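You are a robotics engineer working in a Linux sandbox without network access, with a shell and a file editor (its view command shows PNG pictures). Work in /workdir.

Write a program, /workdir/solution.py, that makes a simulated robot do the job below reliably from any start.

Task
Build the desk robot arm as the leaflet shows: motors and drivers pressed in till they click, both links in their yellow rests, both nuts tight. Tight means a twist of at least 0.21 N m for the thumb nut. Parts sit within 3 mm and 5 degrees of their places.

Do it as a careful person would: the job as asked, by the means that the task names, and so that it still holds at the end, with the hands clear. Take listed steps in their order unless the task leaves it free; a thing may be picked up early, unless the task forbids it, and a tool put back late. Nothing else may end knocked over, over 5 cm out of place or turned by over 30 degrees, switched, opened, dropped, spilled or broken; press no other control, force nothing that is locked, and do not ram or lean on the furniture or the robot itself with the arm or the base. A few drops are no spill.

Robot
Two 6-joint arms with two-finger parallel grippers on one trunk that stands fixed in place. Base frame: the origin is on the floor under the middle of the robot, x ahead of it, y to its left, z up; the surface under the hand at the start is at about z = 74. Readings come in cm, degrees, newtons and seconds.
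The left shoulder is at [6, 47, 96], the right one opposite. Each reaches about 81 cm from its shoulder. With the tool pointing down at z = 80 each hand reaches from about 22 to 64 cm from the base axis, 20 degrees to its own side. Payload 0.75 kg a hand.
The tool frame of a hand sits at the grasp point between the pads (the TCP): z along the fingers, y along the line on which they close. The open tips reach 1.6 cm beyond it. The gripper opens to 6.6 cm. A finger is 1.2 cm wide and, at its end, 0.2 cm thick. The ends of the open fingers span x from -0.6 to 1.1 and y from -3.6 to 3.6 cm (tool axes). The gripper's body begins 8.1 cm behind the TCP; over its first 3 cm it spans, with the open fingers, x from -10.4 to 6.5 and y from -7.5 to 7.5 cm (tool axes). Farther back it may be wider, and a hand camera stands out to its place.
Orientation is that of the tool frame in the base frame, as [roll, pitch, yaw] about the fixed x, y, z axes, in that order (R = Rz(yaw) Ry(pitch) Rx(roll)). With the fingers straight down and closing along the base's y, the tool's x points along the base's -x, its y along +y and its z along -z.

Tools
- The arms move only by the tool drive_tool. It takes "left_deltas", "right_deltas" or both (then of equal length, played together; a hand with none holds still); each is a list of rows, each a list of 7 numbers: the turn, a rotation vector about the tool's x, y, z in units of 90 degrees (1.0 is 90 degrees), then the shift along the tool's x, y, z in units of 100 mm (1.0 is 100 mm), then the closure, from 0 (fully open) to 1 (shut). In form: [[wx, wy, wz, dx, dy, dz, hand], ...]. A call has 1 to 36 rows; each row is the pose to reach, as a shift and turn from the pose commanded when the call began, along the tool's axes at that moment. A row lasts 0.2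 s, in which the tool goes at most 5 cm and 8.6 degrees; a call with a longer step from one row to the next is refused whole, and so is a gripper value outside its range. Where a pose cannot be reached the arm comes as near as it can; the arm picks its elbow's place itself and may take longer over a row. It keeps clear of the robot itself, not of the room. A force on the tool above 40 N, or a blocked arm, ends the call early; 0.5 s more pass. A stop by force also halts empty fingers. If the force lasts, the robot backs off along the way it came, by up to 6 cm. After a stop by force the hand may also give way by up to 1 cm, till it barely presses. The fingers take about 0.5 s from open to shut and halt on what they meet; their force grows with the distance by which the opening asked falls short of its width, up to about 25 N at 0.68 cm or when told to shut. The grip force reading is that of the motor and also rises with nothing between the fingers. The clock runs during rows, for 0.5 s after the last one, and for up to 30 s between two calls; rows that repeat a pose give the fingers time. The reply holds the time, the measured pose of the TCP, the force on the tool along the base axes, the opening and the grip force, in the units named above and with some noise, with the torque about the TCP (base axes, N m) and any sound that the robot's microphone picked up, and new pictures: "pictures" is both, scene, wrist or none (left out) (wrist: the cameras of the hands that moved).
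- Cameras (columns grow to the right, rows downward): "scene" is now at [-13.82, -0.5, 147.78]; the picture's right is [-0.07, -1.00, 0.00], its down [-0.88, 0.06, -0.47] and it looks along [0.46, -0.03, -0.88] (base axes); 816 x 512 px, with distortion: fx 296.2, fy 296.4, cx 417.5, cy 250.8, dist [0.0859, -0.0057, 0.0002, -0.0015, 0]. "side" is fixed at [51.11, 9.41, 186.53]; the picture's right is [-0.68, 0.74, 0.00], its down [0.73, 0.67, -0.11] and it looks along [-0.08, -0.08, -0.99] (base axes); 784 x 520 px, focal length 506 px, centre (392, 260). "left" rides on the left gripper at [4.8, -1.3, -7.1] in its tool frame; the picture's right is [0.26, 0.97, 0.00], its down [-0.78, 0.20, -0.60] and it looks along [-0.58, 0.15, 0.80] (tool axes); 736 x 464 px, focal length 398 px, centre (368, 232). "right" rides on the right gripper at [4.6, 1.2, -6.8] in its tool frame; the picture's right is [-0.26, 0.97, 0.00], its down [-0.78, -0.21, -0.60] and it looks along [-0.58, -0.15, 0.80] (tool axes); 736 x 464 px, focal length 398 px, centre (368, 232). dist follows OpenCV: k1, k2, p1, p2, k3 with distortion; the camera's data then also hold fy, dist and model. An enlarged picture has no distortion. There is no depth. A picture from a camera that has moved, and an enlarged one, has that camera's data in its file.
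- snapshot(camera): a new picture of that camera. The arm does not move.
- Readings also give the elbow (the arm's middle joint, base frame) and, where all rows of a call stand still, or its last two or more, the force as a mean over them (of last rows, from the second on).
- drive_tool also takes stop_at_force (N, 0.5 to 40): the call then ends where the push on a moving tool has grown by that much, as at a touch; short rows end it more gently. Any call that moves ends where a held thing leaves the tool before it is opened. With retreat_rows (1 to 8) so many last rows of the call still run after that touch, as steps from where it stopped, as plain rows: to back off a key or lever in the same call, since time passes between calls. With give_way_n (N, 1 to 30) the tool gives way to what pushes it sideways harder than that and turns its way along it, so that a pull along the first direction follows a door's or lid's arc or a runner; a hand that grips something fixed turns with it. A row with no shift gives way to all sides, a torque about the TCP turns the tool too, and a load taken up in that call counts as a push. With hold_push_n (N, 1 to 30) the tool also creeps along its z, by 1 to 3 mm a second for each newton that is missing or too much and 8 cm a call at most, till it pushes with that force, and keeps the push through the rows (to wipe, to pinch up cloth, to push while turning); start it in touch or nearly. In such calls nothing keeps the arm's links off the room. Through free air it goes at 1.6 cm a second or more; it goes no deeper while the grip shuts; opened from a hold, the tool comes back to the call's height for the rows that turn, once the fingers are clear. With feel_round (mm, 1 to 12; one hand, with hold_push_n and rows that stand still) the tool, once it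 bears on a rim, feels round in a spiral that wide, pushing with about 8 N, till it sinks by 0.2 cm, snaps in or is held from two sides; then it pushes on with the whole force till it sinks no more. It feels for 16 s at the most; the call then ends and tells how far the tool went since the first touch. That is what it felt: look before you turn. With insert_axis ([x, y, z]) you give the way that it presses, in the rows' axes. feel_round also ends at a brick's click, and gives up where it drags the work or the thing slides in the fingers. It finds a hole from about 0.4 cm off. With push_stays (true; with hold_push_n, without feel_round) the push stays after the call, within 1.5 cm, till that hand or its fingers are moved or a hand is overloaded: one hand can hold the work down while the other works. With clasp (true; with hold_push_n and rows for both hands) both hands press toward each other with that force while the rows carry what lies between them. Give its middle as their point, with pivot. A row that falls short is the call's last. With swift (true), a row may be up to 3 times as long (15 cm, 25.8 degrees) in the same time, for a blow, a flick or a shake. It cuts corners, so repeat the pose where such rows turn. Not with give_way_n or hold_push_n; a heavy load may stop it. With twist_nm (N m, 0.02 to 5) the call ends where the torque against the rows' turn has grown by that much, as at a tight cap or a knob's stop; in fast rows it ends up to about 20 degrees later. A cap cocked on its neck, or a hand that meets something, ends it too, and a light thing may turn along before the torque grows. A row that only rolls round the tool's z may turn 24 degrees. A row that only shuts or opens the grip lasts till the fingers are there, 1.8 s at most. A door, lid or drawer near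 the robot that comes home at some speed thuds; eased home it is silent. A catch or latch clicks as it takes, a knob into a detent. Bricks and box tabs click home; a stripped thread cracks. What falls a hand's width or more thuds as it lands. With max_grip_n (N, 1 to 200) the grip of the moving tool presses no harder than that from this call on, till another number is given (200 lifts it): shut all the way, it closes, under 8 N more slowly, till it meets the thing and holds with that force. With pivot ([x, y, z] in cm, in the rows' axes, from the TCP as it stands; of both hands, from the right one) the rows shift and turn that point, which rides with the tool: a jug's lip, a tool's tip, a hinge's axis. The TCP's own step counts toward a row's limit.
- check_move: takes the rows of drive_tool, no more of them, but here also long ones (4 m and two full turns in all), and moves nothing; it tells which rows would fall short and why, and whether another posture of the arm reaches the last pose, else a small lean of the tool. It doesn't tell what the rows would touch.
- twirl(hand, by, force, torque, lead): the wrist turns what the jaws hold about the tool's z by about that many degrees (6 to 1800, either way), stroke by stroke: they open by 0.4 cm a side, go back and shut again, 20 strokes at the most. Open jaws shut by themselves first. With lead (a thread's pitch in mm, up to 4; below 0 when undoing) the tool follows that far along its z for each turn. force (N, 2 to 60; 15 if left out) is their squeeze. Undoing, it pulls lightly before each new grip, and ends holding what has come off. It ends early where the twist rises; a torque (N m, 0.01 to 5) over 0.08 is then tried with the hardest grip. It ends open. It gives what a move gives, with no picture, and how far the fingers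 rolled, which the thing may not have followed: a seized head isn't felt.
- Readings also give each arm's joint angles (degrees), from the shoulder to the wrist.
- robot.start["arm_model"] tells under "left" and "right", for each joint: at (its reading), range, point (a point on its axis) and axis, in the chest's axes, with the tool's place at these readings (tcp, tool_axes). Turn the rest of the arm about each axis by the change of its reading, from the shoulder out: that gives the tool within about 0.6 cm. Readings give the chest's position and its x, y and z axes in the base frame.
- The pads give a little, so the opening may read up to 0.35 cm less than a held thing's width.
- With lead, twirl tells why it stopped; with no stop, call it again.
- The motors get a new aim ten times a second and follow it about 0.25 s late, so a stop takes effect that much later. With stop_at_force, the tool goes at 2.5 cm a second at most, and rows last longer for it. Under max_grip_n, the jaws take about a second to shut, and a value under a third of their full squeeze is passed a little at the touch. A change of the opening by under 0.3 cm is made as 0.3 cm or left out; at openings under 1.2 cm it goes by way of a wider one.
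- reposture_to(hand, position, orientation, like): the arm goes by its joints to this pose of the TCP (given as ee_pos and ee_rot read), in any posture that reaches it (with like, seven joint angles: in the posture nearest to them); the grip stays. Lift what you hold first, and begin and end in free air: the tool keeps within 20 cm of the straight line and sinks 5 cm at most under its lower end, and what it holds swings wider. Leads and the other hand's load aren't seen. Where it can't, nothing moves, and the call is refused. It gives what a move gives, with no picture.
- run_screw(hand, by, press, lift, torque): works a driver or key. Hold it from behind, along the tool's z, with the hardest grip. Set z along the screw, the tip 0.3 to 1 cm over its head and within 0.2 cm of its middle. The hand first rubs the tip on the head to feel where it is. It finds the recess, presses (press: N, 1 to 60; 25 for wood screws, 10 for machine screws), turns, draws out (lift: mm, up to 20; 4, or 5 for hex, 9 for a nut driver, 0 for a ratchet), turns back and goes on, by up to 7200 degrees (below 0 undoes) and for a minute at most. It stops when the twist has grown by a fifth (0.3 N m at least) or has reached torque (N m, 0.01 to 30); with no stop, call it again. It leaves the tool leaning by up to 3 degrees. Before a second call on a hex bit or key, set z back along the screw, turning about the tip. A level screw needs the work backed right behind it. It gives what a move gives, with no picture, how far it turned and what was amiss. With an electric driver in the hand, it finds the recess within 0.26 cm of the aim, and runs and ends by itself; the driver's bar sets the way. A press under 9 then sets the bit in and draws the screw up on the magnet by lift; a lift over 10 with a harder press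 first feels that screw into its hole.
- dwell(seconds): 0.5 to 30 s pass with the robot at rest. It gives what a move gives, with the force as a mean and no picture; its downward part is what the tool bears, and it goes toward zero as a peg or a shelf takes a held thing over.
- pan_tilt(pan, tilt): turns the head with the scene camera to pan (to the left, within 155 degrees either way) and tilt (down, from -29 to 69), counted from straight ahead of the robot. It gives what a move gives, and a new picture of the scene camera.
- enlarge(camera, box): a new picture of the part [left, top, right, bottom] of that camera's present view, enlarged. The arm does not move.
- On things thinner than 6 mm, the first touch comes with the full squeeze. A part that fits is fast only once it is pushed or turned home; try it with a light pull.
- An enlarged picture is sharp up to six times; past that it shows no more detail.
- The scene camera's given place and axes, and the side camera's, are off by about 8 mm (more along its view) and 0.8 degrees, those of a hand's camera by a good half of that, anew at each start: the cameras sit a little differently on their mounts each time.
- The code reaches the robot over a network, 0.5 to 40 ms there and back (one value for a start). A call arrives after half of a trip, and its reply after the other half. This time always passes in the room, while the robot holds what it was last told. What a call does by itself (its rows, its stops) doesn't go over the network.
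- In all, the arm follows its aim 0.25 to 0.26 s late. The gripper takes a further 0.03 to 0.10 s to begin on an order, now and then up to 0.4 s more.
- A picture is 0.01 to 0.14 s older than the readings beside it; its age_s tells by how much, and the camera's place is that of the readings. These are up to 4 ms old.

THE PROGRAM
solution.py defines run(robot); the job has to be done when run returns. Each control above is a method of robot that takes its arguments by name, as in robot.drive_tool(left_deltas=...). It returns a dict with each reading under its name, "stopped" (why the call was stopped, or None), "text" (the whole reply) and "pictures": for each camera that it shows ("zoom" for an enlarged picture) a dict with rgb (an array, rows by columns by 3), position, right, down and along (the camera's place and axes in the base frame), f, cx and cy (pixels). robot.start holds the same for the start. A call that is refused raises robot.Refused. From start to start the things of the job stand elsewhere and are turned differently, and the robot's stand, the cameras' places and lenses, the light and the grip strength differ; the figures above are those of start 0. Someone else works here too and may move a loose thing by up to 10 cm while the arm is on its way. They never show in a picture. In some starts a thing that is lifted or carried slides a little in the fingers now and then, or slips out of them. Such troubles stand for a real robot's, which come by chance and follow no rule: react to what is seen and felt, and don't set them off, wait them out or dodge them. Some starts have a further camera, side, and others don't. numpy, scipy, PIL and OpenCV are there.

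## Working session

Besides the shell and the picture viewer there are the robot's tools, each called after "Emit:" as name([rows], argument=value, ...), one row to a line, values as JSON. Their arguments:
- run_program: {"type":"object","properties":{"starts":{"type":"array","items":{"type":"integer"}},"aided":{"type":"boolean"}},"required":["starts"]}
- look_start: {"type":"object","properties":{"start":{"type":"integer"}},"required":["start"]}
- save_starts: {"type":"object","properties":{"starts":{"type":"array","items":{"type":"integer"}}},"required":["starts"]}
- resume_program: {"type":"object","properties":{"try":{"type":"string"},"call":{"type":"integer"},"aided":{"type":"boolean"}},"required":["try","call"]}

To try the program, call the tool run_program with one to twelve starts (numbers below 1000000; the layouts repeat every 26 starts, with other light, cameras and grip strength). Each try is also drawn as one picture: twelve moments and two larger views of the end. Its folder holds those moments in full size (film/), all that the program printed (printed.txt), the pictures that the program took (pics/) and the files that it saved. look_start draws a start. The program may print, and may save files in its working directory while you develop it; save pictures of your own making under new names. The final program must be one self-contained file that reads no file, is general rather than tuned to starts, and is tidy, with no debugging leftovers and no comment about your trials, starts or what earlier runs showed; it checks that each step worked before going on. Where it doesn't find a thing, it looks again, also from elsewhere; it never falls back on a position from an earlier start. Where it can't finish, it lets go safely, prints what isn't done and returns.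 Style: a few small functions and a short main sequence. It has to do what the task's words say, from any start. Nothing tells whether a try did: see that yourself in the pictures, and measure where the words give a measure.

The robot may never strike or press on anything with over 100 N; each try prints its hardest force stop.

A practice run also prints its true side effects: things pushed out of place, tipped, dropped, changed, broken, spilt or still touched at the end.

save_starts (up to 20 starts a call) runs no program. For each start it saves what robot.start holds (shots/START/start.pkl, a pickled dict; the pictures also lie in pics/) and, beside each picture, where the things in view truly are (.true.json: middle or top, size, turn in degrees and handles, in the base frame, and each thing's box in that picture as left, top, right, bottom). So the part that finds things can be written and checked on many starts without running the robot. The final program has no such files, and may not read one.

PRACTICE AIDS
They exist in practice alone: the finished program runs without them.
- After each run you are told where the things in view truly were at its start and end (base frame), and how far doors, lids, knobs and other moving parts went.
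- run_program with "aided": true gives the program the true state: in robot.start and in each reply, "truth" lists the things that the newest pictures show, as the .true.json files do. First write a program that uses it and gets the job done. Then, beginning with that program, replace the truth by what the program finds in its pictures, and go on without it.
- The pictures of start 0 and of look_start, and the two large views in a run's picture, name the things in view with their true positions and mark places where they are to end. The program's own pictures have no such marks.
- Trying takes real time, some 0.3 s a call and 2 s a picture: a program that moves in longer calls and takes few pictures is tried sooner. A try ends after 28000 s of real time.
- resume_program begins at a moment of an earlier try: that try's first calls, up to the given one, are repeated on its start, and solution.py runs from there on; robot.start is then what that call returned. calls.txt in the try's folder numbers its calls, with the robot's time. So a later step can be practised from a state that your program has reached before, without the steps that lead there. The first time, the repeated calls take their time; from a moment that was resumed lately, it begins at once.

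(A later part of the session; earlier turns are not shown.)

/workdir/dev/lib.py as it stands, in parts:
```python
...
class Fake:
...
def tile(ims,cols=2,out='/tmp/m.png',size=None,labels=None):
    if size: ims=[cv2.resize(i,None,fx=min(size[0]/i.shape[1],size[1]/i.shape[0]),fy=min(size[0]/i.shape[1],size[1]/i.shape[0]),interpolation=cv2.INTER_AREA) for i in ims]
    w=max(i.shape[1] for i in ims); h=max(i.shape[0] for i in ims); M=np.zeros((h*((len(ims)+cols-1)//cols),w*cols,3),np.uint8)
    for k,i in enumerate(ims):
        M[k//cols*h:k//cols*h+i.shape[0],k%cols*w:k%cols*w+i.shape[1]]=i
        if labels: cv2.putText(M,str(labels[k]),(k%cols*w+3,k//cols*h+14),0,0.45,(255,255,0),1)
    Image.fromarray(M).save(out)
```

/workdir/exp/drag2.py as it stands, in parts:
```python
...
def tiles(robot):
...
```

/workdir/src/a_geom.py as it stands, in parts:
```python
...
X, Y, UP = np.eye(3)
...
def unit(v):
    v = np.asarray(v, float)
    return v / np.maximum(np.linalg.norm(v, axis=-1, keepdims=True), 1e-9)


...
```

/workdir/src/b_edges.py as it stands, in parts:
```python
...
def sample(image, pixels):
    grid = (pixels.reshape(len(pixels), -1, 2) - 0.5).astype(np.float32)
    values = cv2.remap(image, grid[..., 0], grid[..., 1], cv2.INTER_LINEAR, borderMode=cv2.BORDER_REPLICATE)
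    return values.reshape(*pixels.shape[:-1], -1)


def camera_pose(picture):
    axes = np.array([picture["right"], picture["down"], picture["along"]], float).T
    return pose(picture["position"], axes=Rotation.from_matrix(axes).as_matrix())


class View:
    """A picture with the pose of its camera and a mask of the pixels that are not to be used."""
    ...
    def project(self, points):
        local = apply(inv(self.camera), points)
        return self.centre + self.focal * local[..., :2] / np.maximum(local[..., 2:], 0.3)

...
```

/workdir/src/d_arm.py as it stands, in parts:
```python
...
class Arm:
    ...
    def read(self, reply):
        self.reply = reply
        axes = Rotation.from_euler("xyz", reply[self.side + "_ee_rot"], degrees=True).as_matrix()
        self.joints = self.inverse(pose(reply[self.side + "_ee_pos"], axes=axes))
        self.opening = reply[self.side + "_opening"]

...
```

Emit:
run_program(starts=[105,106,107,113,114,116,117,120,121,126], aided=true)

```text
start 105: the program ran to its end; ended at 146 s after 99 calls; force stops 0; side effects: none; picture: runs/018_start105/film.png
truly, at the start (base frame, cm): arm base middle [57.1, 1.3, 78.7], turned 102.0 degrees; upper arm link middle [66.1, 32.6, 78.0], turned 18.0 degrees; forearm link middle [46.0, -42.9, 75.0], turned 95.0 degrees; ball bearing middle [32.0, 11.4, 74.4], turned -22.0 degrees; large gear middle [36.6, 23.0, 74.9], turned 56.0 degrees; small gear middle [51.2, 22.0, 74.8], turned 180.0 degrees; ball bearing middle [75.4, -43.8, 74.4], turned 66.0 degrees; large gear middle [64.3, -35.4, 74.9], turned 14.0 degrees; small gear middle [34.8, 0.3, 74.8], turned 84.0 degrees; suction cup middle [43.5, -5.9, 75.2], turned -152.0 degrees; guide bush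 middle [45.4, -25.0, 75.2], turned 40.0 degrees; lift rod middle [56.0, -37.9, 80.2], turned -74.0 degrees; tall motor middle [66.9, 41.5, 77.1], turned 89.0 degrees; short motor middle [55.5, -25.8, 76.4], turned 89.0 degrees; thumb nut middle [40.3, 13.4, 74.8], turned 89.0 degrees; motor driver middle [50.4, 28.9, 75.2], turned 126.0 degrees
truly, at the end (base frame, cm): arm base middle [45.8, 1.0, 78.7], turned 98.0 degrees; upper arm link middle [66.1, 32.6, 78.0], turned 18.0 degrees; forearm link middle [46.0, -42.9, 75.0], turned 95.0 degrees; ball bearing middle [32.0, 11.4, 74.4], turned -22.0 degrees; large gear middle [36.6, 23.0, 74.9], turned 56.0 degrees; small gear middle [51.2, 22.0, 74.8], turned 180.0 degrees; ball bearing middle [75.4, -43.8, 74.4], turned 66.0 degrees; large gear middle [64.3, -35.4, 74.9], turned 14.0 degrees; small gear middle [34.8, 0.3, 74.8], turned 84.0 degrees; suction cup middle [38.6, -6.1, 75.2], turned -147.0 degrees; guide bush middle [45.4, -25.0, 75.2], turned 40.0 degrees; lift rod middle [56.0, -37.9, 80.2], turned -74.0 degrees; tall motor middle [66.9, 41.5, 77.1], turned 89.0 degrees; short motor middle [55.5, -25.8, 76.4], turned 89.0 degrees; thumb nut middle [35.8, 13.0, 74.8], turned 98.0 degrees; motor driver middle [50.4, 28.9, 75.2], turned 126.0 degrees
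left 90 90 lean [20]
right 15 120 lean [29]
[([15.9, -11.1, 0.2], 1.19), ([15.9, 10.2, -4.8], 3.63)] None
[([0.6, -2.2, 0.3], 1.22), ([-0.1, 0.9, 0.7], 0.0)] stopped in row 12 (right hand): the held thing left the tool; the commanded pose is now the measured one
by hands [array([46.07,  1.16, 74.26]), array([44.2 ,  0.59, 73.62])]

start 106: the program ran to its end; ended at 140 s after 97 calls; force stops 0; side effects: none; picture: runs/018_start106/film.png
truly, at the start (base frame, cm): arm base middle [48.0, 3.5, 78.7], turned -97.0 degrees; upper arm link middle [50.7, 35.0, 78.0], turned 168.0 degrees; forearm link middle [72.0, -44.2, 75.0], turned -55.0 degrees; ball bearing middle [53.4, 42.0, 74.4], turned 84.0 degrees; large gear middle [28.7, 33.8, 74.9], turned -136.0 degrees; small gear middle [64.4, 34.4, 74.8], turned -78.0 degrees; ball bearing middle [50.0, -21.9, 74.4], turned -48.0 degrees; large gear middle [38.0, -34.4, 74.9], turned 16.0 degrees; small gear middle [33.9, -12.1, 74.8], turned -19.0 degrees; suction cup middle [28.7, 22.7, 75.2], turned -33.0 degrees; guide bush middle [54.0, 25.6, 75.2], turned -153.0 degrees; lift rod middle [64.8, -27.0, 80.2], turned -87.0 degrees; tall motor middle [62.3, -5.8, 77.1], turned -180.0 degrees; short motor middle [43.6, -26.2, 76.4], turned 80.0 degrees; thumb nut middle [33.4, 14.1, 74.8], turned -44.0 degrees; motor driver middle [46.4, 51.4, 75.2], turned 71.0 degrees
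truly, at the end (base frame, cm): arm base middle [45.0, 2.7, 78.7], turned -92.0 degrees; upper arm link middle [50.7, 35.0, 78.0], turned 168.0 degrees; forearm link middle [72.0, -44.2, 75.0], turned -55.0 degrees; ball bearing middle [53.4, 42.0, 74.4], turned 84.0 degrees; large gear middle [28.7, 33.8, 74.9], turned -136.0 degrees; small gear middle [64.4, 34.4, 74.8], turned -78.0 degrees; ball bearing middle [50.0, -21.9, 74.4], turned -48.0 degrees; large gear middle [38.0, -34.4, 74.9], turned 16.0 degrees; small gear middle [33.9, -12.1, 74.8], turned -19.0 degrees; suction cup middle [28.7, 22.7, 75.2], turned -33.0 degrees; guide bush middle [54.0, 25.6, 75.2], turned -153.0 degrees; lift rod middle [64.8, -27.0, 80.2], turned -87.0 degrees; tall motor middle [62.3, -5.8, 77.1], turned -180.0 degrees; short motor middle [43.6, -26.2, 76.4], turned 80.0 degrees; thumb nut middle [33.4, 14.1, 74.8], turned -44.0 degrees; motor driver middle [46.4, 51.4, 75.2], turned 71.0 degrees
left 15 60 lean [20]
right 90 0 lean [20]
[([1.8, -2.1, -0.3], 3.65), ([0.3, 0.9, 0.4], 0.0)] stopped in row 12 (right hand): the held thing left the tool; the commanded pose is now the measured one
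by hands [array([44.23,  3.  , 74.02]), array([42.43,  1.73, 74.08])]

start 107: the program ran to its end; ended at 148 s after 98 calls; force stops 0; side effects: arm cup on the floor; picture: runs/018_start107/film.png
truly, at the start (base frame, cm): arm base middle [52.8, 2.5, 78.7], turned -84.0 degrees; upper arm link middle [36.5, 43.1, 78.0], turned -66.0 degrees; forearm link middle [63.4, -28.0, 75.0], turned -166.0 degrees; ball bearing middle [65.5, 26.4, 74.4], turned 88.0 degrees; large gear middle [35.7, 26.2, 74.9], turned -125.0 degrees; small gear middle [49.6, 35.0, 74.8], turned 32.0 degrees; ball bearing middle [39.4, -13.4, 74.4], turned -50.0 degrees; large gear middle [37.8, -45.7, 74.9], turned -63.0 degrees; small gear middle [47.8, -17.2, 74.8], turned 141.0 degrees; suction cup middle [31.2, -12.9, 75.2], turned 106.0 degrees; guide bush middle [44.3, 23.4, 75.2], turned 105.0 degrees; lift rod middle [48.3, -30.8, 80.2], turned -116.0 degrees; tall motor middle [45.6, 40.9, 77.1], turned 139.0 degrees; short motor middle [40.7, -3.1, 76.4], turned 82.0 degrees; thumb nut middle [51.3, 28.5, 74.8], turned 140.0 degrees; motor driver middle [64.6, 4.1, 75.2], turned 44.0 degrees
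truly, at the end (base frame, cm): arm base middle [38.3, -0.3, 78.7], turned -92.0 degrees; upper arm link middle [36.5, 43.1, 78.0], turned -66.0 degrees; forearm link middle [63.4, -28.0, 75.0], turned -166.0 degrees; ball bearing middle [65.5, 26.4, 74.4], turned 88.0 degrees; large gear middle [35.7, 26.2, 74.9], turned -125.0 degrees; small gear middle [49.6, 35.0, 74.8], turned 32.0 degrees; ball bearing middle [29.5, -13.9, 74.4], turned -56.0 degrees; large gear middle [37.8, -45.7, 74.9], turned -63.0 degrees; small gear middle [47.8, -17.2, 74.8], turned 141.0 degrees; suction cup middle [27.2, -16.3, 1.2], turned 106.0 degrees; guide bush middle [44.3, 23.4, 75.2], turned 105.0 degrees; lift rod middle [48.3, -30.8, 80.2], turned -116.0 degrees; tall motor middle [45.6, 40.9, 77.1], turned 139.0 degrees; short motor middle [29.8, -4.0, 76.4], turned 88.0 degrees; thumb nut middle [51.3, 28.5, 74.8], turned 140.0 degrees; motor driver middle [64.6, 4.1, 75.2], turned 44.0 degrees
left 15 45 lean [20]
right 90 0 lean [20]
[([12.4, -8.9, -2.1], 3.67), ([14.9, 11.7, -0.6], 4.61)] None
[([10.1, -8.0, -0.2], 3.67), ([12.0, 9.4, -1.9], 4.61)] None
by hands [array([38.92,  0.15, 74.25]), array([38.92, -0.24, 74.06])]

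start 113: the program ran to its end; ended at 142 s after 103 calls; force stops 0; side effects: none; picture: runs/018_start113/film.png
truly, at the start (base frame, cm): arm base middle [55.4, 14.5, 78.7], turned -94.0 degrees; upper arm link middle [59.2, 53.1, 78.0], turned -166.0 degrees; forearm link middle [40.9, -6.8, 75.0], turned 87.0 degrees; ball bearing middle [52.7, 34.2, 74.4], turned 162.0 degrees; large gear middle [61.9, 44.8, 74.9], turned 98.0 degrees; small gear middle [31.5, 29.6, 74.8], turned -58.0 degrees; ball bearing middle [32.5, -10.8, 74.4], turned -130.0 degrees; large gear middle [43.3, -30.8, 74.9], turned 113.0 degrees; small gear middle [58.3, -41.5, 74.8], turned -48.0 degrees; suction cup middle [34.7, 11.0, 75.2], turned 74.0 degrees; guide bush middle [47.2, 34.7, 75.2], turned 176.0 degrees; lift rod middle [57.6, -23.1, 80.2], turned -73.0 degrees; tall motor middle [47.1, 43.2, 77.1], turned 135.0 degrees; short motor middle [53.3, -13.8, 76.4], turned -85.0 degrees; thumb nut middle [40.5, 60.5, 74.8], turned -84.0 degrees; motor driver middle [33.4, 18.1, 75.2], turned 82.0 degrees
truly, at the end (base frame, cm): arm base middle [54.8, 14.3, 78.7], turned -93.0 degrees; upper arm link middle [59.2, 53.1, 78.0], turned -166.0 degrees; forearm link middle [40.9, -6.8, 75.0], turned 87.0 degrees; ball bearing middle [52.7, 34.2, 74.4], turned 162.0 degrees; large gear middle [61.9, 44.8, 74.9], turned 98.0 degrees; small gear middle [31.5, 29.6, 74.8], turned -58.0 degrees; ball bearing middle [32.5, -10.8, 74.4], turned -130.0 degrees; large gear middle [43.3, -30.8, 74.9], turned 113.0 degrees; small gear middle [58.3, -41.5, 74.8], turned -48.0 degrees; suction cup middle [34.7, 11.0, 75.2], turned 74.0 degrees; guide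 bush middle [47.2, 34.7, 75.2], turned 176.0 degrees; lift rod middle [57.6, -23.1, 80.2], turned -73.0 degrees; tall motor middle [47.1, 43.2, 77.1], turned 135.0 degrees; short motor middle [53.3, -13.8, 76.4], turned -85.0 degrees; thumb nut middle [40.5, 60.5, 74.8], turned -84.0 degrees; motor driver middle [33.4, 18.1, 75.2], turned 82.0 degrees
left 15 60 lean [20]
right 90 0 lean [35]
[([3.0, -0.9, 0.4], 3.65), ([-7.6, -7.3, 0.2], 0.0)] stopped in row 6 (right hand): the held thing left the tool; the commanded pose is now the measured one
by hands [array([54.84, 13.99, 74.14]), array([53.01, 12.49, 73.41])]

start 114: the program ran to its end; ended at 141 s after 97 calls; force stops 0; side effects: none; picture: runs/018_start114/film.png
truly, at the start (base frame, cm): arm base middle [43.5, -2.0, 78.7], turned -90.0 degrees; upper arm link middle [44.5, 27.5, 78.0], turned 7.0 degrees; forearm link middle [43.6, -25.1, 75.0], turned -149.0 degrees; ball bearing middle [55.3, -5.2, 74.4], turned -37.0 degrees; large gear middle [29.3, 38.3, 74.9], turned -104.0 degrees; small gear middle [23.3, -8.3, 74.8], turned -94.0 degrees; ball bearing middle [56.7, -12.3, 74.4], turned 104.0 degrees; large gear middle [30.6, -37.3, 74.9], turned 116.0 degrees; small gear middle [59.7, -39.3, 74.8], turned 130.0 degrees; suction cup middle [30.7, 29.1, 75.2], turned -78.0 degrees; guide bush middle [30.8, -5.4, 75.2], turned 51.0 degrees; lift rod middle [41.1, -40.6, 80.2], turned -124.0 degrees; tall motor middle [57.6, 22.0, 77.1], turned -104.0 degrees; short motor middle [41.2, -52.0, 76.4], turned -131.0 degrees; thumb nut middle [46.1, 37.0, 74.8], turned -13.0 degrees; motor driver middle [27.8, 2.8, 75.2], turned -120.0 degrees
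truly, at the end (base frame, cm): arm base middle [38.4, -0.3, 78.7], turned -90.0 degrees; upper arm link middle [44.5, 27.5, 78.0], turned 7.0 degrees; forearm link middle [43.6, -25.1, 75.0], turned -149.0 degrees; ball bearing middle [55.3, -5.2, 74.4], turned -37.0 degrees; large gear middle [29.3, 38.3, 74.9], turned -104.0 degrees; small gear middle [23.3, -8.3, 74.8], turned -94.0 degrees; ball bearing middle [56.7, -12.3, 74.4], turned 104.0 degrees; large gear middle [30.6, -37.3, 74.9], turned 116.0 degrees; small gear middle [59.7, -39.3, 74.8], turned 130.0 degrees; suction cup middle [30.7, 29.1, 75.2], turned -78.0 degrees; guide bush middle [30.6, -5.3, 75.2], turned 52.0 degrees; lift rod middle [41.1, -40.6, 80.2], turned -124.0 degrees; tall motor middle [57.6, 22.0, 77.1], turned -104.0 degrees; short motor middle [41.2, -52.0, 76.4], turned -131.0 degrees; thumb nut middle [46.1, 37.0, 74.8], turned -13.0 degrees; motor driver middle [27.8, 2.8, 75.2], turned -120.0 degrees
left 15 45 lean [20]
right 90 0 lean [20]
[([13.5, -12.5, -2.2], 3.69), ([13.0, 6.0, 0.9], 4.6)] None
by hands [array([38.86, -0.35, 74.26]), array([38.92, -0.41, 74.02])]

start 116: the program ran to its end; ended at 152 s after 101 calls; force stops 1, the hardest at 40 N; side effects: none; picture: runs/018_start116/film.png
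truly, at the start (base frame, cm): arm base middle [54.9, -3.9, 78.7], turned 96.0 degrees; upper arm link middle [51.5, 42.0, 78.0], turned 116.0 degrees; forearm link middle [65.0, -32.4, 75.0], turned 156.0 degrees; ball bearing middle [41.6, 13.0, 74.4], turned -140.0 degrees; large gear middle [57.9, 29.7, 74.9], turned 95.0 degrees; small gear middle [33.1, 6.6, 74.8], turned 105.0 degrees; ball bearing middle [39.5, -8.0, 74.4], turned 81.0 degrees; large gear middle [45.9, -30.7, 74.9], turned -2.0 degrees; small gear middle [43.0, -1.1, 74.8], turned -68.0 degrees; suction cup middle [34.1, -0.5, 75.2], turned 13.0 degrees; guide bush middle [46.7, 16.9, 75.2], turned -68.0 degrees; lift rod middle [52.3, -50.1, 80.2], turned -92.0 degrees; tall motor middle [53.2, 19.7, 77.1], turned 48.0 degrees; short motor middle [73.2, -43.0, 76.4], turned -111.0 degrees; thumb nut middle [70.6, 37.3, 74.8], turned 55.0 degrees; motor driver middle [34.3, -13.5, 75.2], turned 175.0 degrees
truly, at the end (base frame, cm): arm base middle [38.7, -0.2, 78.7], turned 90.0 degrees; upper arm link middle [51.5, 42.0, 78.0], turned 116.0 degrees; forearm link middle [65.0, -32.4, 75.0], turned 156.0 degrees; ball bearing middle [40.4, 16.2, 74.4], turned -144.0 degrees; large gear middle [57.9, 29.7, 74.9], turned 95.0 degrees; small gear middle [30.4, 6.9, 74.8], turned 105.0 degrees; ball bearing middle [30.3, -7.3, 74.4], turned 90.0 degrees; large gear middle [45.9, -30.7, 74.9], turned -2.0 degrees; small gear middle [30.3, 0.4, 74.8], turned -43.0 degrees; suction cup middle [28.1, -1.0, 75.2], turned 42.0 degrees; guide bush middle [46.7, 16.9, 75.2], turned -68.0 degrees; lift rod middle [52.3, -50.1, 80.2], turned -92.0 degrees; tall motor middle [53.2, 19.7, 77.1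], turned 48.0 degrees; short motor middle [73.2, -43.0, 76.4], turned -111.0 degrees; thumb nut middle [70.6, 37.3, 74.8], turned 55.0 degrees; motor driver middle [29.0, -13.1, 75.2], turned 180.0 degrees
left 90 90 lean [20]
right 15 120 lean [20]
[([17.7, -15.8, -6.5], 1.19), ([15.1, 5.7, 0.0], 3.64)] None
[([12.8, -12.4, -5.6], 1.2), ([14.0, 7.1, 0.0], 3.64)] None
[([12.8, -12.1, -0.5], 1.19), ([13.7, 6.9, -0.3], 3.64)] None
by hands [array([39.2 , -0.23, 74.71]), array([39.11, -0.29, 74.19])]

start 117: the program ran to its end; ended at 150 s after 99 calls; force stops 0; side effects: none; picture: runs/018_start117/film.png
truly, at the start (base frame, cm): arm base middle [55.4, -2.0, 78.7], turned -110.0 degrees; upper arm link middle [56.8, 27.3, 78.0], turned -102.0 degrees; forearm link middle [56.1, -32.0, 75.0], turned -113.0 degrees; ball bearing middle [44.1, 31.8, 74.4], turned 138.0 degrees; large gear middle [48.9, 22.8, 74.9], turned -82.0 degrees; small gear middle [71.4, 30.7, 74.8], turned -110.0 degrees; ball bearing middle [39.2, -16.0, 74.4], turned -15.0 degrees; large gear middle [46.0, -31.0, 74.9], turned 161.0 degrees; small gear middle [34.0, -10.4, 74.8], turned 58.0 degrees; suction cup middle [41.8, 18.0, 75.2], turned -32.0 degrees; guide bush middle [33.2, 23.9, 75.2], turned 85.0 degrees; lift rod middle [68.7, -38.1, 80.2], turned -81.0 degrees; tall motor middle [31.8, 8.8, 77.1], turned -117.0 degrees; short motor middle [68.3, -30.3, 76.4], turned -177.0 degrees; thumb nut middle [56.4, 38.8, 74.8], turned 0.0 degrees; motor driver middle [40.1, -4.2, 75.2], turned -89.0 degrees
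truly, at the end (base frame, cm): arm base middle [38.8, 0.1, 78.7], turned -92.0 degrees; upper arm link middle [56.8, 27.3, 78.0], turned -102.0 degrees; forearm link middle [56.1, -32.0, 75.0], turned -113.0 degrees; ball bearing middle [44.1, 31.8, 74.4], turned 138.0 degrees; large gear middle [48.9, 22.8, 74.9], turned -82.0 degrees; small gear middle [71.4, 30.7, 74.8], turned -110.0 degrees; ball bearing middle [39.0, -16.5, 74.4], turned -6.0 degrees; large gear middle [46.0, -31.0, 74.9], turned 161.0 degrees; small gear middle [30.1, -10.2, 74.8], turned 58.0 degrees; suction cup middle [41.8, 18.0, 75.2], turned -32.0 degrees; guide bush middle [33.2, 23.9, 75.2], turned 85.0 degrees; lift rod middle [68.7, -38.1, 80.2], turned -81.0 degrees; tall motor middle [30.5, 8.6, 77.1], turned -104.0 degrees; short motor middle [68.3, -30.3, 76.4], turned -177.0 degrees; thumb nut middle [56.4, 38.8, 74.8], turned 0.0 degrees; motor driver middle [30.5, -3.5, 75.2], turned -92.0 degrees
left 15 75 lean [20]
right 90 0 lean [20]
[([14.9, -9.3, -3.0], 3.63), ([14.5, 10.0, -4.8], 4.6)] None
[([13.3, -10.1, -6.0], 3.63), ([13.9, 10.5, -7.3], 4.6)] None
[([13.3, -10.4, -4.3], 3.63), ([13.1, 8.1, -4.3], 4.6)] None
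by hands [array([39.32,  0.36, 74.35]), array([39.  ,  0.03, 74.11])]

start 120: the program ran to its end; ended at 148 s after 98 calls; force stops 0; side effects: none; picture: runs/018_start120/film.png
truly, at the start (base frame, cm): arm base middle [51.5, 0.6, 78.7], turned -91.0 degrees; upper arm link middle [73.6, 30.9, 78.0], turned -98.0 degrees; forearm link middle [43.0, -44.2, 75.0], turned 130.0 degrees; ball bearing middle [44.9, 20.6, 74.4], turned -150.0 degrees; large gear middle [41.2, 37.0, 74.9], turned 91.0 degrees; small gear middle [32.3, 15.2, 74.8], turned -153.0 degrees; ball bearing middle [68.0, -34.2, 74.4], turned -108.0 degrees; large gear middle [35.9, -11.8, 74.9], turned 29.0 degrees; small gear middle [48.6, -27.1, 74.8], turned -137.0 degrees; suction cup middle [47.6, -32.2, 75.2], turned 109.0 degrees; guide bush middle [65.8, -8.6, 75.2], turned 162.0 degrees; lift rod middle [56.5, -32.4, 80.2], turned -78.0 degrees; tall motor middle [36.8, 8.6, 77.1], turned 113.0 degrees; short motor middle [39.0, -31.6, 76.4], turned 47.0 degrees; thumb nut middle [66.5, 45.3, 74.8], turned -144.0 degrees; motor driver middle [50.0, 20.8, 75.2], turned 133.0 degrees
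truly, at the end (base frame, cm): arm base middle [38.6, 0.4, 78.7], turned -91.0 degrees; upper arm link middle [73.6, 30.9, 78.0], turned -98.0 degrees; forearm link middle [43.0, -44.2, 75.0], turned 130.0 degrees; ball bearing middle [44.9, 20.6, 74.4], turned -150.0 degrees; large gear middle [41.2, 37.0, 74.9], turned 91.0 degrees; small gear middle [28.8, 15.3, 74.8], turned -165.0 degrees; ball bearing middle [68.0, -34.2, 74.4], turned -108.0 degrees; large gear middle [28.8, -11.7, 74.9], turned 27.0 degrees; small gear middle [48.6, -27.1, 74.8], turned -137.0 degrees; suction cup middle [47.6, -32.2, 75.2], turned 109.0 degrees; guide bush middle [65.8, -8.6, 75.2], turned 162.0 degrees; lift rod middle [56.5, -32.4, 80.2], turned -78.0 degrees; tall motor middle [30.3, 8.8, 77.1], turned 86.0 degrees; short motor middle [39.0, -31.6, 76.4], turned 47.0 degrees; thumb nut middle [66.5, 45.3, 74.8], turned -144.0 degrees; motor driver middle [50.0, 20.8, 75.2], turned 133.0 degrees
left 15 45 lean [20]
right 90 0 lean [20]
[([12.5, -7.4, -0.6], 3.68), ([16.4, 10.0, -5.8], 4.6)] None
[([13.2, -7.2, -0.5], 3.67), ([13.5, 5.7, -5.0], 4.6)] None
by hands [array([39.26,  0.29, 74.3 ]), array([39.19, -0.41, 74.09])]

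start 121: the program ran to its end; ended at 147 s after 100 calls; force stops 0; side effects: none; picture: runs/018_start121/film.png
truly, at the start (base frame, cm): arm base middle [47.5, -9.7, 78.7], turned -92.0 degrees; upper arm link middle [54.3, 15.5, 78.0], turned 92.0 degrees; forearm link middle [29.0, -39.7, 75.0], turned 107.0 degrees; ball bearing middle [59.9, 9.8, 74.4], turned 80.0 degrees; large gear middle [38.0, 30.6, 74.9], turned -167.0 degrees; small gear middle [43.0, -28.4, 74.8], turned -17.0 degrees; ball bearing middle [60.2, -5.8, 74.4], turned 179.0 degrees; large gear middle [46.9, -60.9, 74.9], turned 40.0 degrees; small gear middle [35.5, -22.2, 74.8], turned 35.0 degrees; suction cup middle [26.7, 9.5, 75.2], turned -177.0 degrees; guide bush middle [56.0, -43.3, 75.2], turned 53.0 degrees; lift rod middle [57.6, -36.8, 80.2], turned -79.0 degrees; tall motor middle [44.9, 22.9, 77.1], turned -27.0 degrees; short motor middle [59.7, -22.1, 76.4], turned -47.0 degrees; thumb nut middle [39.0, 13.9, 74.8], turned -113.0 degrees; motor driver middle [26.6, -17.2, 75.2], turned 161.0 degrees
truly, at the end (base frame, cm): arm base middle [42.9, -4.8, 78.7], turned -91.0 degrees; upper arm link middle [54.3, 15.5, 78.0], turned 92.0 degrees; forearm link middle [29.0, -39.7, 75.0], turned 107.0 degrees; ball bearing middle [59.9, 9.8, 74.4], turned 80.0 degrees; large gear middle [38.0, 30.6, 74.9], turned -167.0 degrees; small gear middle [43.0, -28.4, 74.8], turned -17.0 degrees; ball bearing middle [60.2, -5.8, 74.4], turned 179.0 degrees; large gear middle [46.9, -60.9, 74.9], turned 40.0 degrees; small gear middle [35.5, -22.2, 74.8], turned 35.0 degrees; suction cup middle [26.7, 9.5, 75.2], turned -177.0 degrees; guide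 bush middle [56.0, -43.3, 75.2], turned 53.0 degrees; lift rod middle [57.6, -36.8, 80.2], turned -79.0 degrees; tall motor middle [44.9, 22.9, 77.1], turned -27.0 degrees; short motor middle [59.7, -22.1, 76.4], turned -47.0 degrees; thumb nut middle [39.0, 13.9, 74.8], turned -113.0 degrees; motor driver middle [26.6, -17.2, 75.2], turned 161.0 degrees
left 15 45 lean [20]
right 90 0 lean [20]
[([11.3, -13.3, -9.1], 3.51), ([0.0, -9.8, -0.2], 4.62)] None
[([-1.3, 2.5, -0.6], 0.0), ([0.4, 0.7, 0.8], 4.62)] stopped in row 4 (left hand): the held thing left the tool; the commanded pose is now the measured one
by hands [array([40.85, -3.43, 74.49]), array([43.19, -5.52, 73.78])]

start 126: the program ran to its end; ended at 159 s after 105 calls; force stops 0; side effects: none; picture: runs/018_start126/film.png
truly, at the start (base frame, cm): arm base middle [59.2, -15.2, 78.7], turned 85.0 degrees; upper arm link middle [36.8, 22.8, 78.0], turned -140.0 degrees; forearm link middle [48.4, -51.3, 75.0], turned 97.0 degrees; ball bearing middle [65.3, 12.3, 74.4], turned -110.0 degrees; large gear middle [56.5, 32.6, 74.9], turned -171.0 degrees; small gear middle [39.0, 7.2, 74.8], turned -54.0 degrees; ball bearing middle [34.3, -8.9, 74.4], turned -107.0 degrees; large gear middle [33.3, -39.3, 74.9], turned 111.0 degrees; small gear middle [41.2, -40.1, 74.8], turned -127.0 degrees; suction cup middle [33.8, -16.5, 75.2], turned -41.0 degrees; guide bush middle [50.2, -37.9, 75.2], turned -83.0 degrees; lift rod middle [70.9, -49.4, 80.2], turned -119.0 degrees; tall motor middle [47.0, 38.8, 77.1], turned -50.0 degrees; short motor middle [56.9, -35.5, 76.4], turned 161.0 degrees; thumb nut middle [63.9, 21.3, 74.8], turned -163.0 degrees; motor driver middle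 [34.7, 33.7, 75.2], turned 39.0 degrees
truly, at the end (base frame, cm): arm base middle [39.0, -1.6, 78.7], turned 88.0 degrees; upper arm link middle [36.8, 22.8, 78.0], turned -140.0 degrees; forearm link middle [48.4, -51.3, 75.0], turned 97.0 degrees; ball bearing middle [65.3, 12.3, 74.4], turned -110.0 degrees; large gear middle [56.5, 32.6, 74.9], turned -171.0 degrees; small gear middle [30.9, 8.7, 74.8], turned -46.0 degrees; ball bearing middle [30.4, -8.2, 74.4], turned -92.0 degrees; large gear middle [33.3, -39.3, 74.9], turned 111.0 degrees; small gear middle [41.2, -40.1, 74.8], turned -127.0 degrees; suction cup middle [30.5, -15.3, 75.2], turned -28.0 degrees; guide bush middle [50.2, -37.9, 75.2], turned -83.0 degrees; lift rod middle [70.9, -49.4, 80.2], turned -119.0 degrees; tall motor middle [47.0, 38.8, 77.1], turned -50.0 degrees; short motor middle [56.9, -35.5, 76.4], turned 161.0 degrees; thumb nut middle [63.9, 21.3, 74.8], turned -163.0 degrees; motor driver middle [34.7, 33.7, 75.2], turned 39.0 degrees
left 90 90 lean [56]
right 15 120 lean [20]
[([6.6, -8.1, -1.9], 1.04), ([13.5, 0.8, -2.9], 3.65)] None
[([10.3, -13.4, -5.0], 1.04), ([12.2, 2.6, -0.8], 3.67)] None
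[([8.9, -11.4, -4.9], 1.04), ([12.0, 2.3, -0.2], 3.67)] None
[([7.9, -10.6, -6.6], 1.04), ([11.3, 2.7, 0.6], 3.67)] None
by hands [array([37.84, -0.23, 73.82]), array([39.23, -0.9 , 73.73])]
```

```bash
cd /workdir; grep -n -i "stop" runs/018_start116/calls.txt | head; cat > /tmp/t.py <<'E'
exec(open('/workdir/dev/lib.py').read())
D=pickle.load(open('runs/018_start107/survey.pkl','rb'))
print([(t['f'],t['cx'],t['cy'],t['rgb'].shape) for t in D['tiles']], D['whole']['f'], D['whole']['position'])
tile([np.asarray(t['rgb']) for t in D['tiles']],3,size=(660,420))
E
python3 /tmp/t.py
```

```text
[(1168.7, 973.6, 407.1, (510, 816, 3)), (1165.2, 409.1, 407.1, (510, 816, 3)), (1167.3, -156.8, 407.3, (510, 816, 3)), (1175.7, 1083.3, 62.2, (510, 816, 3)), (1168.7, 409.3, 62.1, (510, 816, 3)), (1174.3, -267.1, 62.1, (510, 816, 3))] 296.8 [-12.22  -0.01 149.57]
```

View /tmp/m.png

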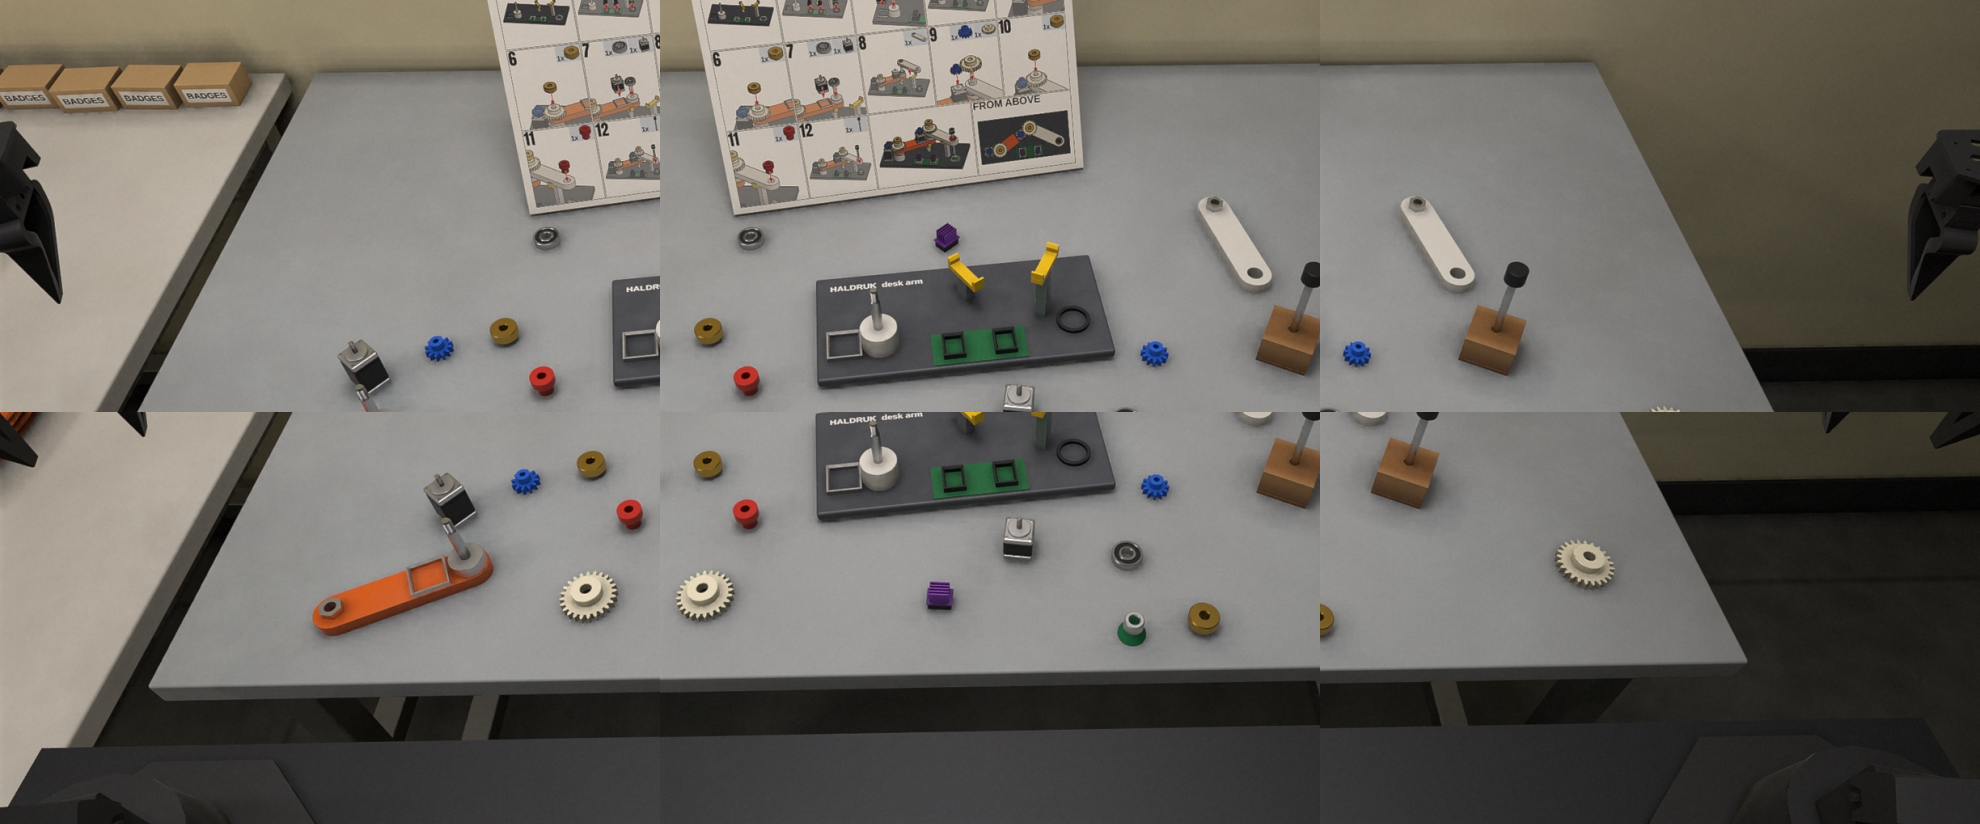

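```bash
cd /workdir; cat > /tmp/t.py <<'E'
exec(open('/workdir/dev/lib.py').read())
def stitch(tiles):
    f,size,c=1150,(2100,900),np.array([1050,420.])
    out=np.zeros((size[1],size[0],3),np.uint8)
    for t in tiles:
        k=f/t['f']; M=np.array([[k,0,c[0]-k*t['cx']+(k-1)/2],[0,k,c[1]-k*t['cy']+(k-1)/2]])
        cv2.warpAffine(np.asarray(t['rgb']),M,size,out,cv2.INTER_CUBIC,cv2.BORDER_TRANSPARENT)
    return View(dict(rgb=out,f=f,cx=c[0],cy=c[1]),camera_pose(tiles[0]))
ims=[];L=[]
for f in sorted(glob.glob('runs/018*/survey.pkl')):
    D=pickle.load(open(f,'rb')); v=stitch(D['tiles'])
    x,y=np.meshgrid(np.arange(95,10,-.25),np.arange(75,-75,-.25),indexing='ij')
    ims.append(sample(v.rgb,v.project(np.dstack([x,y,x*0+74]))).clip(0,255).astype(np.uint8)); L.append(f[14:17]+' %.0f %.0f'%(D['whole']['f'],D['whole']['position'][2]))
tile(ims,3,labels=L)
E
python3 /tmp/t.py; cat runs/018_start116/calls.txt | awk '{print $2}' | tr '\n' ' '
```

```text
3.3 6.4 7.6 7.6 7.6 7.7 7.7 7.8 7.8 12.0 13.0 13.0 16.0 17.0 17.1 21.7 22.7 22.7 25.8 26.8 26.8 29.6 30.6 30.6 34.1 35.1 35.1 40.0 43.6 44.6 44.6 47.8 48.9 48.9 53.6 54.7 54.7 58.4 59.4 59.4 62.5 63.6 63.6 67.2 68.3 68.3 73.0 74.9 76.0 76.0 78.1 79.2 79.2 81.5 82.6 82.6 83.8 86.3 88.2 89.3 89.3 91.5 92.5 92.5 94.9 95.9 95.9 97.1 99.6 103.6 105.2 106.4 107.5 108.8 109.6 110.4 111.3 112.7 116.4 117.8 118.9 119.9 120.8 121.5 122.3 123.0 124.2 127.9 131.6 133.0 134.1 135.3 136.6 137.9 139.3 142.8 144.8 145.9 147.3 148.2 151.8 
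```

View /tmp/m.png

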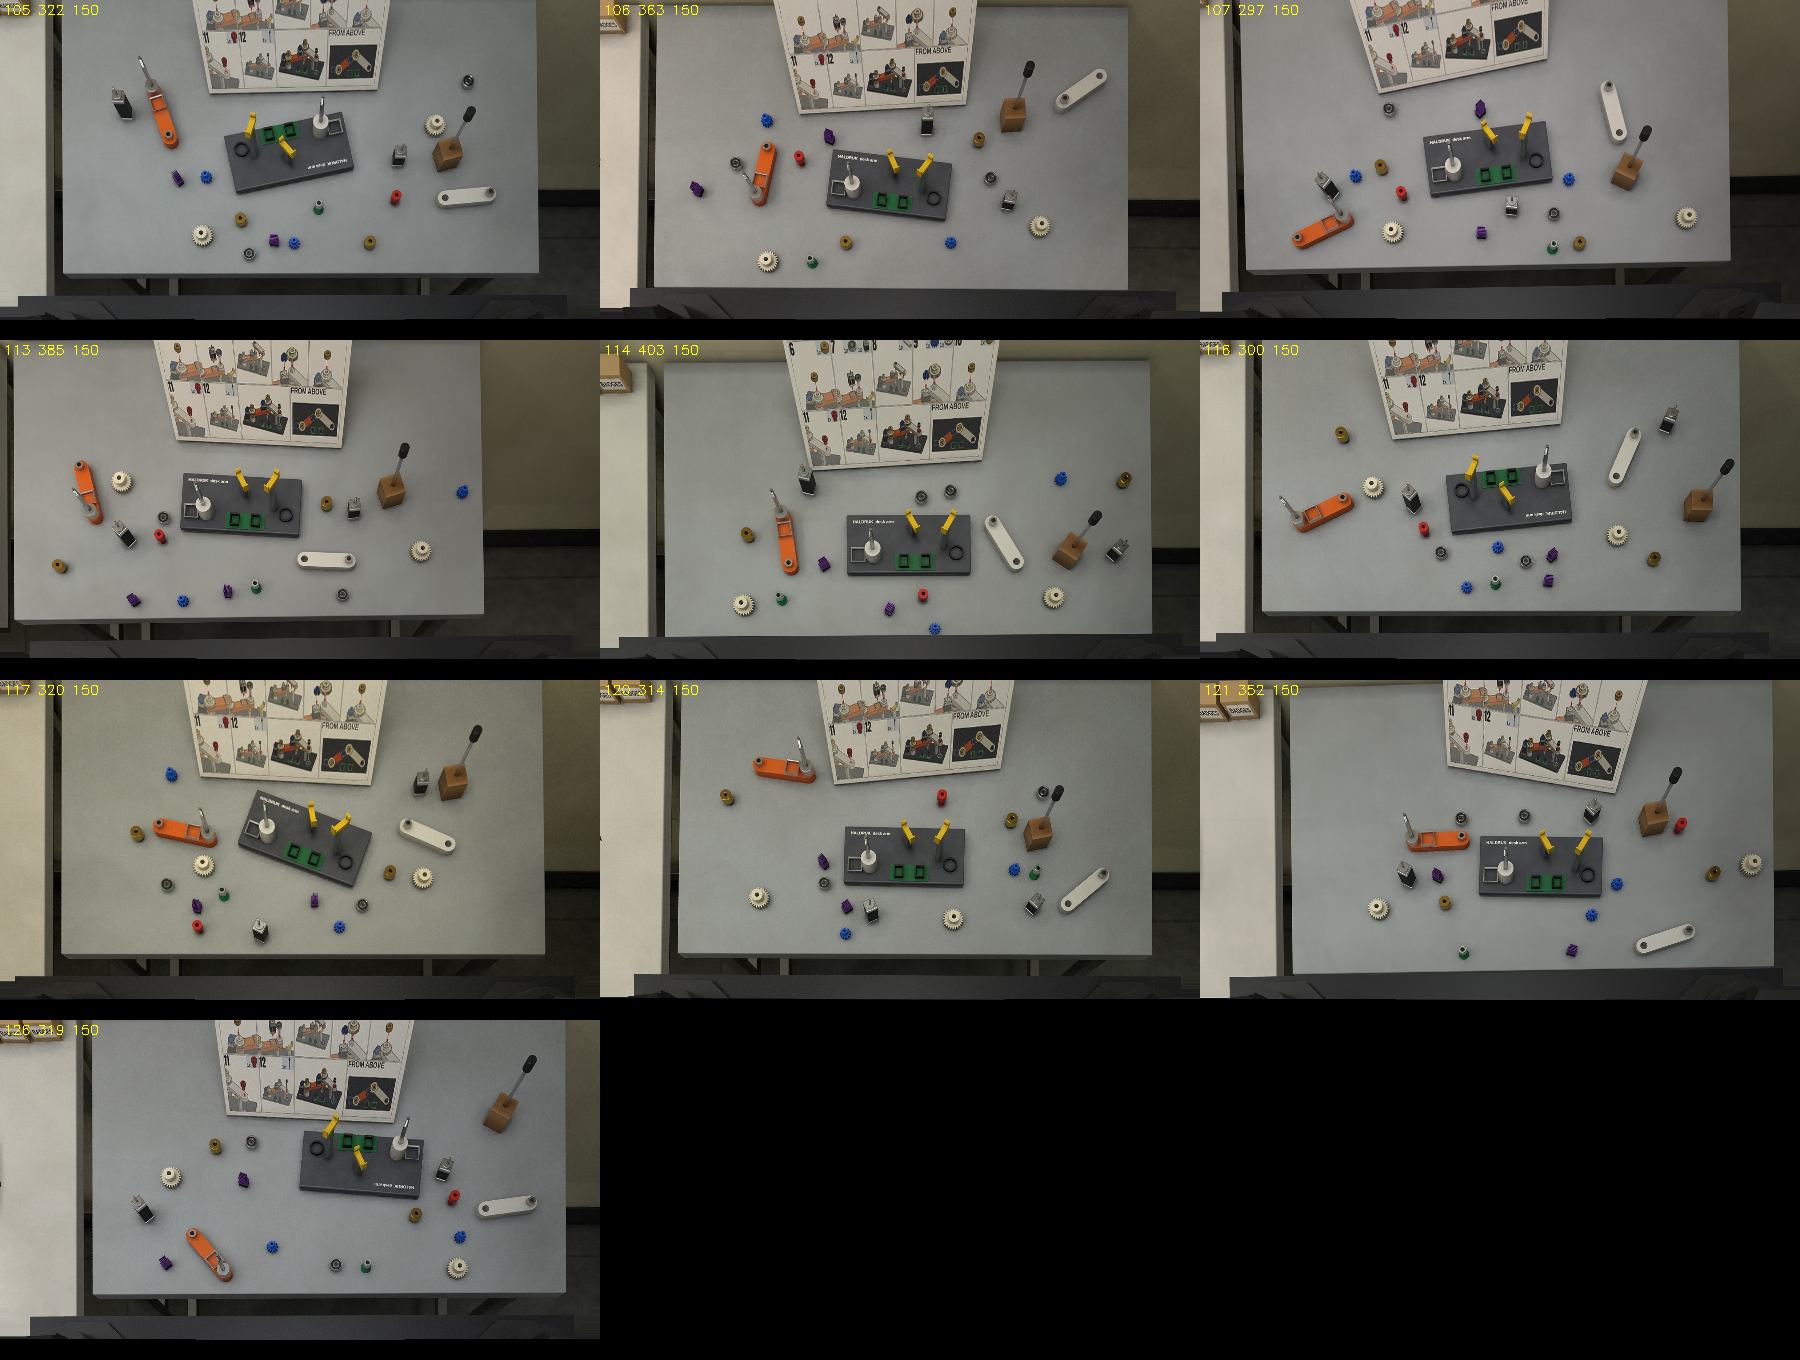

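```bash
cd /workdir; cat >> dev/lib.py <<'E'
def stitch0(tiles):
    f,size,c=1150,(2100,900),np.array([1050,420.])
    out=np.zeros((size[1],size[0],3),np.uint8)
    for t in tiles:
        k=f/t['f']; M=np.array([[k,0,c[0]-k*t['cx']+(k-1)/2],[0,k,c[1]-k*t['cy']+(k-1)/2]])
        cv2.warpAffine(np.asarray(t['rgb']),M,size,out,cv2.INTER_CUBIC,cv2.BORDER_TRANSPARENT)
    return View(dict(rgb=out,f=f,cx=c[0],cy=c[1]),camera_pose(tiles[0]))
E
cat > /tmp/t.py <<'E'
exec(open('/workdir/dev/lib.py').read())
s=Fake(0).start; p=s['pictures']['side']; C=camera_pose(p)
def ray(p,uv): return camera_pose(p)[:3,:3]@np.array([(uv[0]-p['cx'])/p['f'],(uv[1]-p['cy'])/p['f'],1])
def on(p,uv,z): r=ray(p,uv); return p['position']+r*(z-p['position'][2])/r[2]
a,b=on(p,(191,278),74),on(p,(364,362),74); print(a,b,np.linalg.norm(a-b))
for z in (95,100,103,106,110):
    c,d=on(p,(89,346),z),on(p,(315,459),z); n=np.cross(UP,unit(b-a)); print(z,c,d,np.linalg.norm(c-d),(c-a)@unit(b-a),(d-b)@unit(b-a),(c-a)@n)
# stand front edge: side picture points on the edge, and scene rectified x=21.3 at table level
for z in (76,79,81,83): print('stand',z,on(p,(340,110),z),on(p,(540,290),z),on(p,(268,38),z),'scene',-12.2+(22+12.2)*(149.6-z)/75.6)
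# colours
K={}
for f in sorted(glob.glob('runs/018*/survey.pkl')):
    D=pickle.load(open(f,'rb')); v=stitch0(D['tiles'])
    small=cv2.resize(np.clip(v.rgb,0,255).astype(np.uint8),None,fx=1/8,fy=1/8,interpolation=cv2.INTER_AREA)
    bg=cv2.resize(cv2.medianBlur(small,41),v.rgb.shape[1::-1]).astype(np.float32)
    N=np.clip(v.rgb/np.maximum(bg,30)*128,0,255).astype(np.uint8)
    for t in D['truth']:
        u=v.project(np.array(t['centre'])).astype(int); K.setdefault(t['name'],{})[f]=N[u[1]-42:u[1]+42,u[0]-42:u[0]+42]
ims=[]
for k in K: ims+=list(K[k].values())
tile(ims,20)
E
python3 /tmp/t.py
```

```text
[ 74.78 -29.65  74.  ] [62.21 11.29 74.  ] 42.82546624123874
95 [ 91.26 -27.14  95.  ] [78.08 15.96 95.  ] 45.07419048415753 -2.4396146437366624 -0.19091328867773413 -16.490753344545166
100 [ 89.07 -25.14 100.  ] [ 76.6  15.6 100. ] 42.611927265313575 0.11298174324358283 -0.10057887024865704 -14.979968395376728
103 [ 87.75 -23.95 103.  ] [ 75.72  15.39 103.  ] 41.1345693340072 1.6445395754317254 -0.04637821919120782 -14.073497425875676
106 [ 86.44 -22.75 106.  ] [ 74.84  15.17 106.  ] 39.65721140270082 3.176097407619879 0.007822431866236513 -13.167026456374613
110 [ 84.68 -21.15 110.  ] [ 73.66  14.89 110.  ] 37.68740082762565 5.218174517204074 0.08008996660950189 -11.958398497039854
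stand 76 [ 24.38 -31.17  76.  ] [24.72 29.04 76.  ] [ 22.99 -55.34  76.  ] scene 21.0952380952381
stand 79 [ 25.11 -30.07  79.  ] [25.44 28.51 79.  ] [ 23.75 -53.59  79.  ] scene 19.73809523809524
stand 81 [ 25.59 -29.33  81.  ] [25.91 28.15 81.  ] [ 24.26 -52.41  81.  ] scene 18.833333333333336
stand 83 [ 26.07 -28.6   83.  ] [26.39 27.8  83.  ] [ 24.77 -51.24  83.  ] scene 17.92857142857143
```

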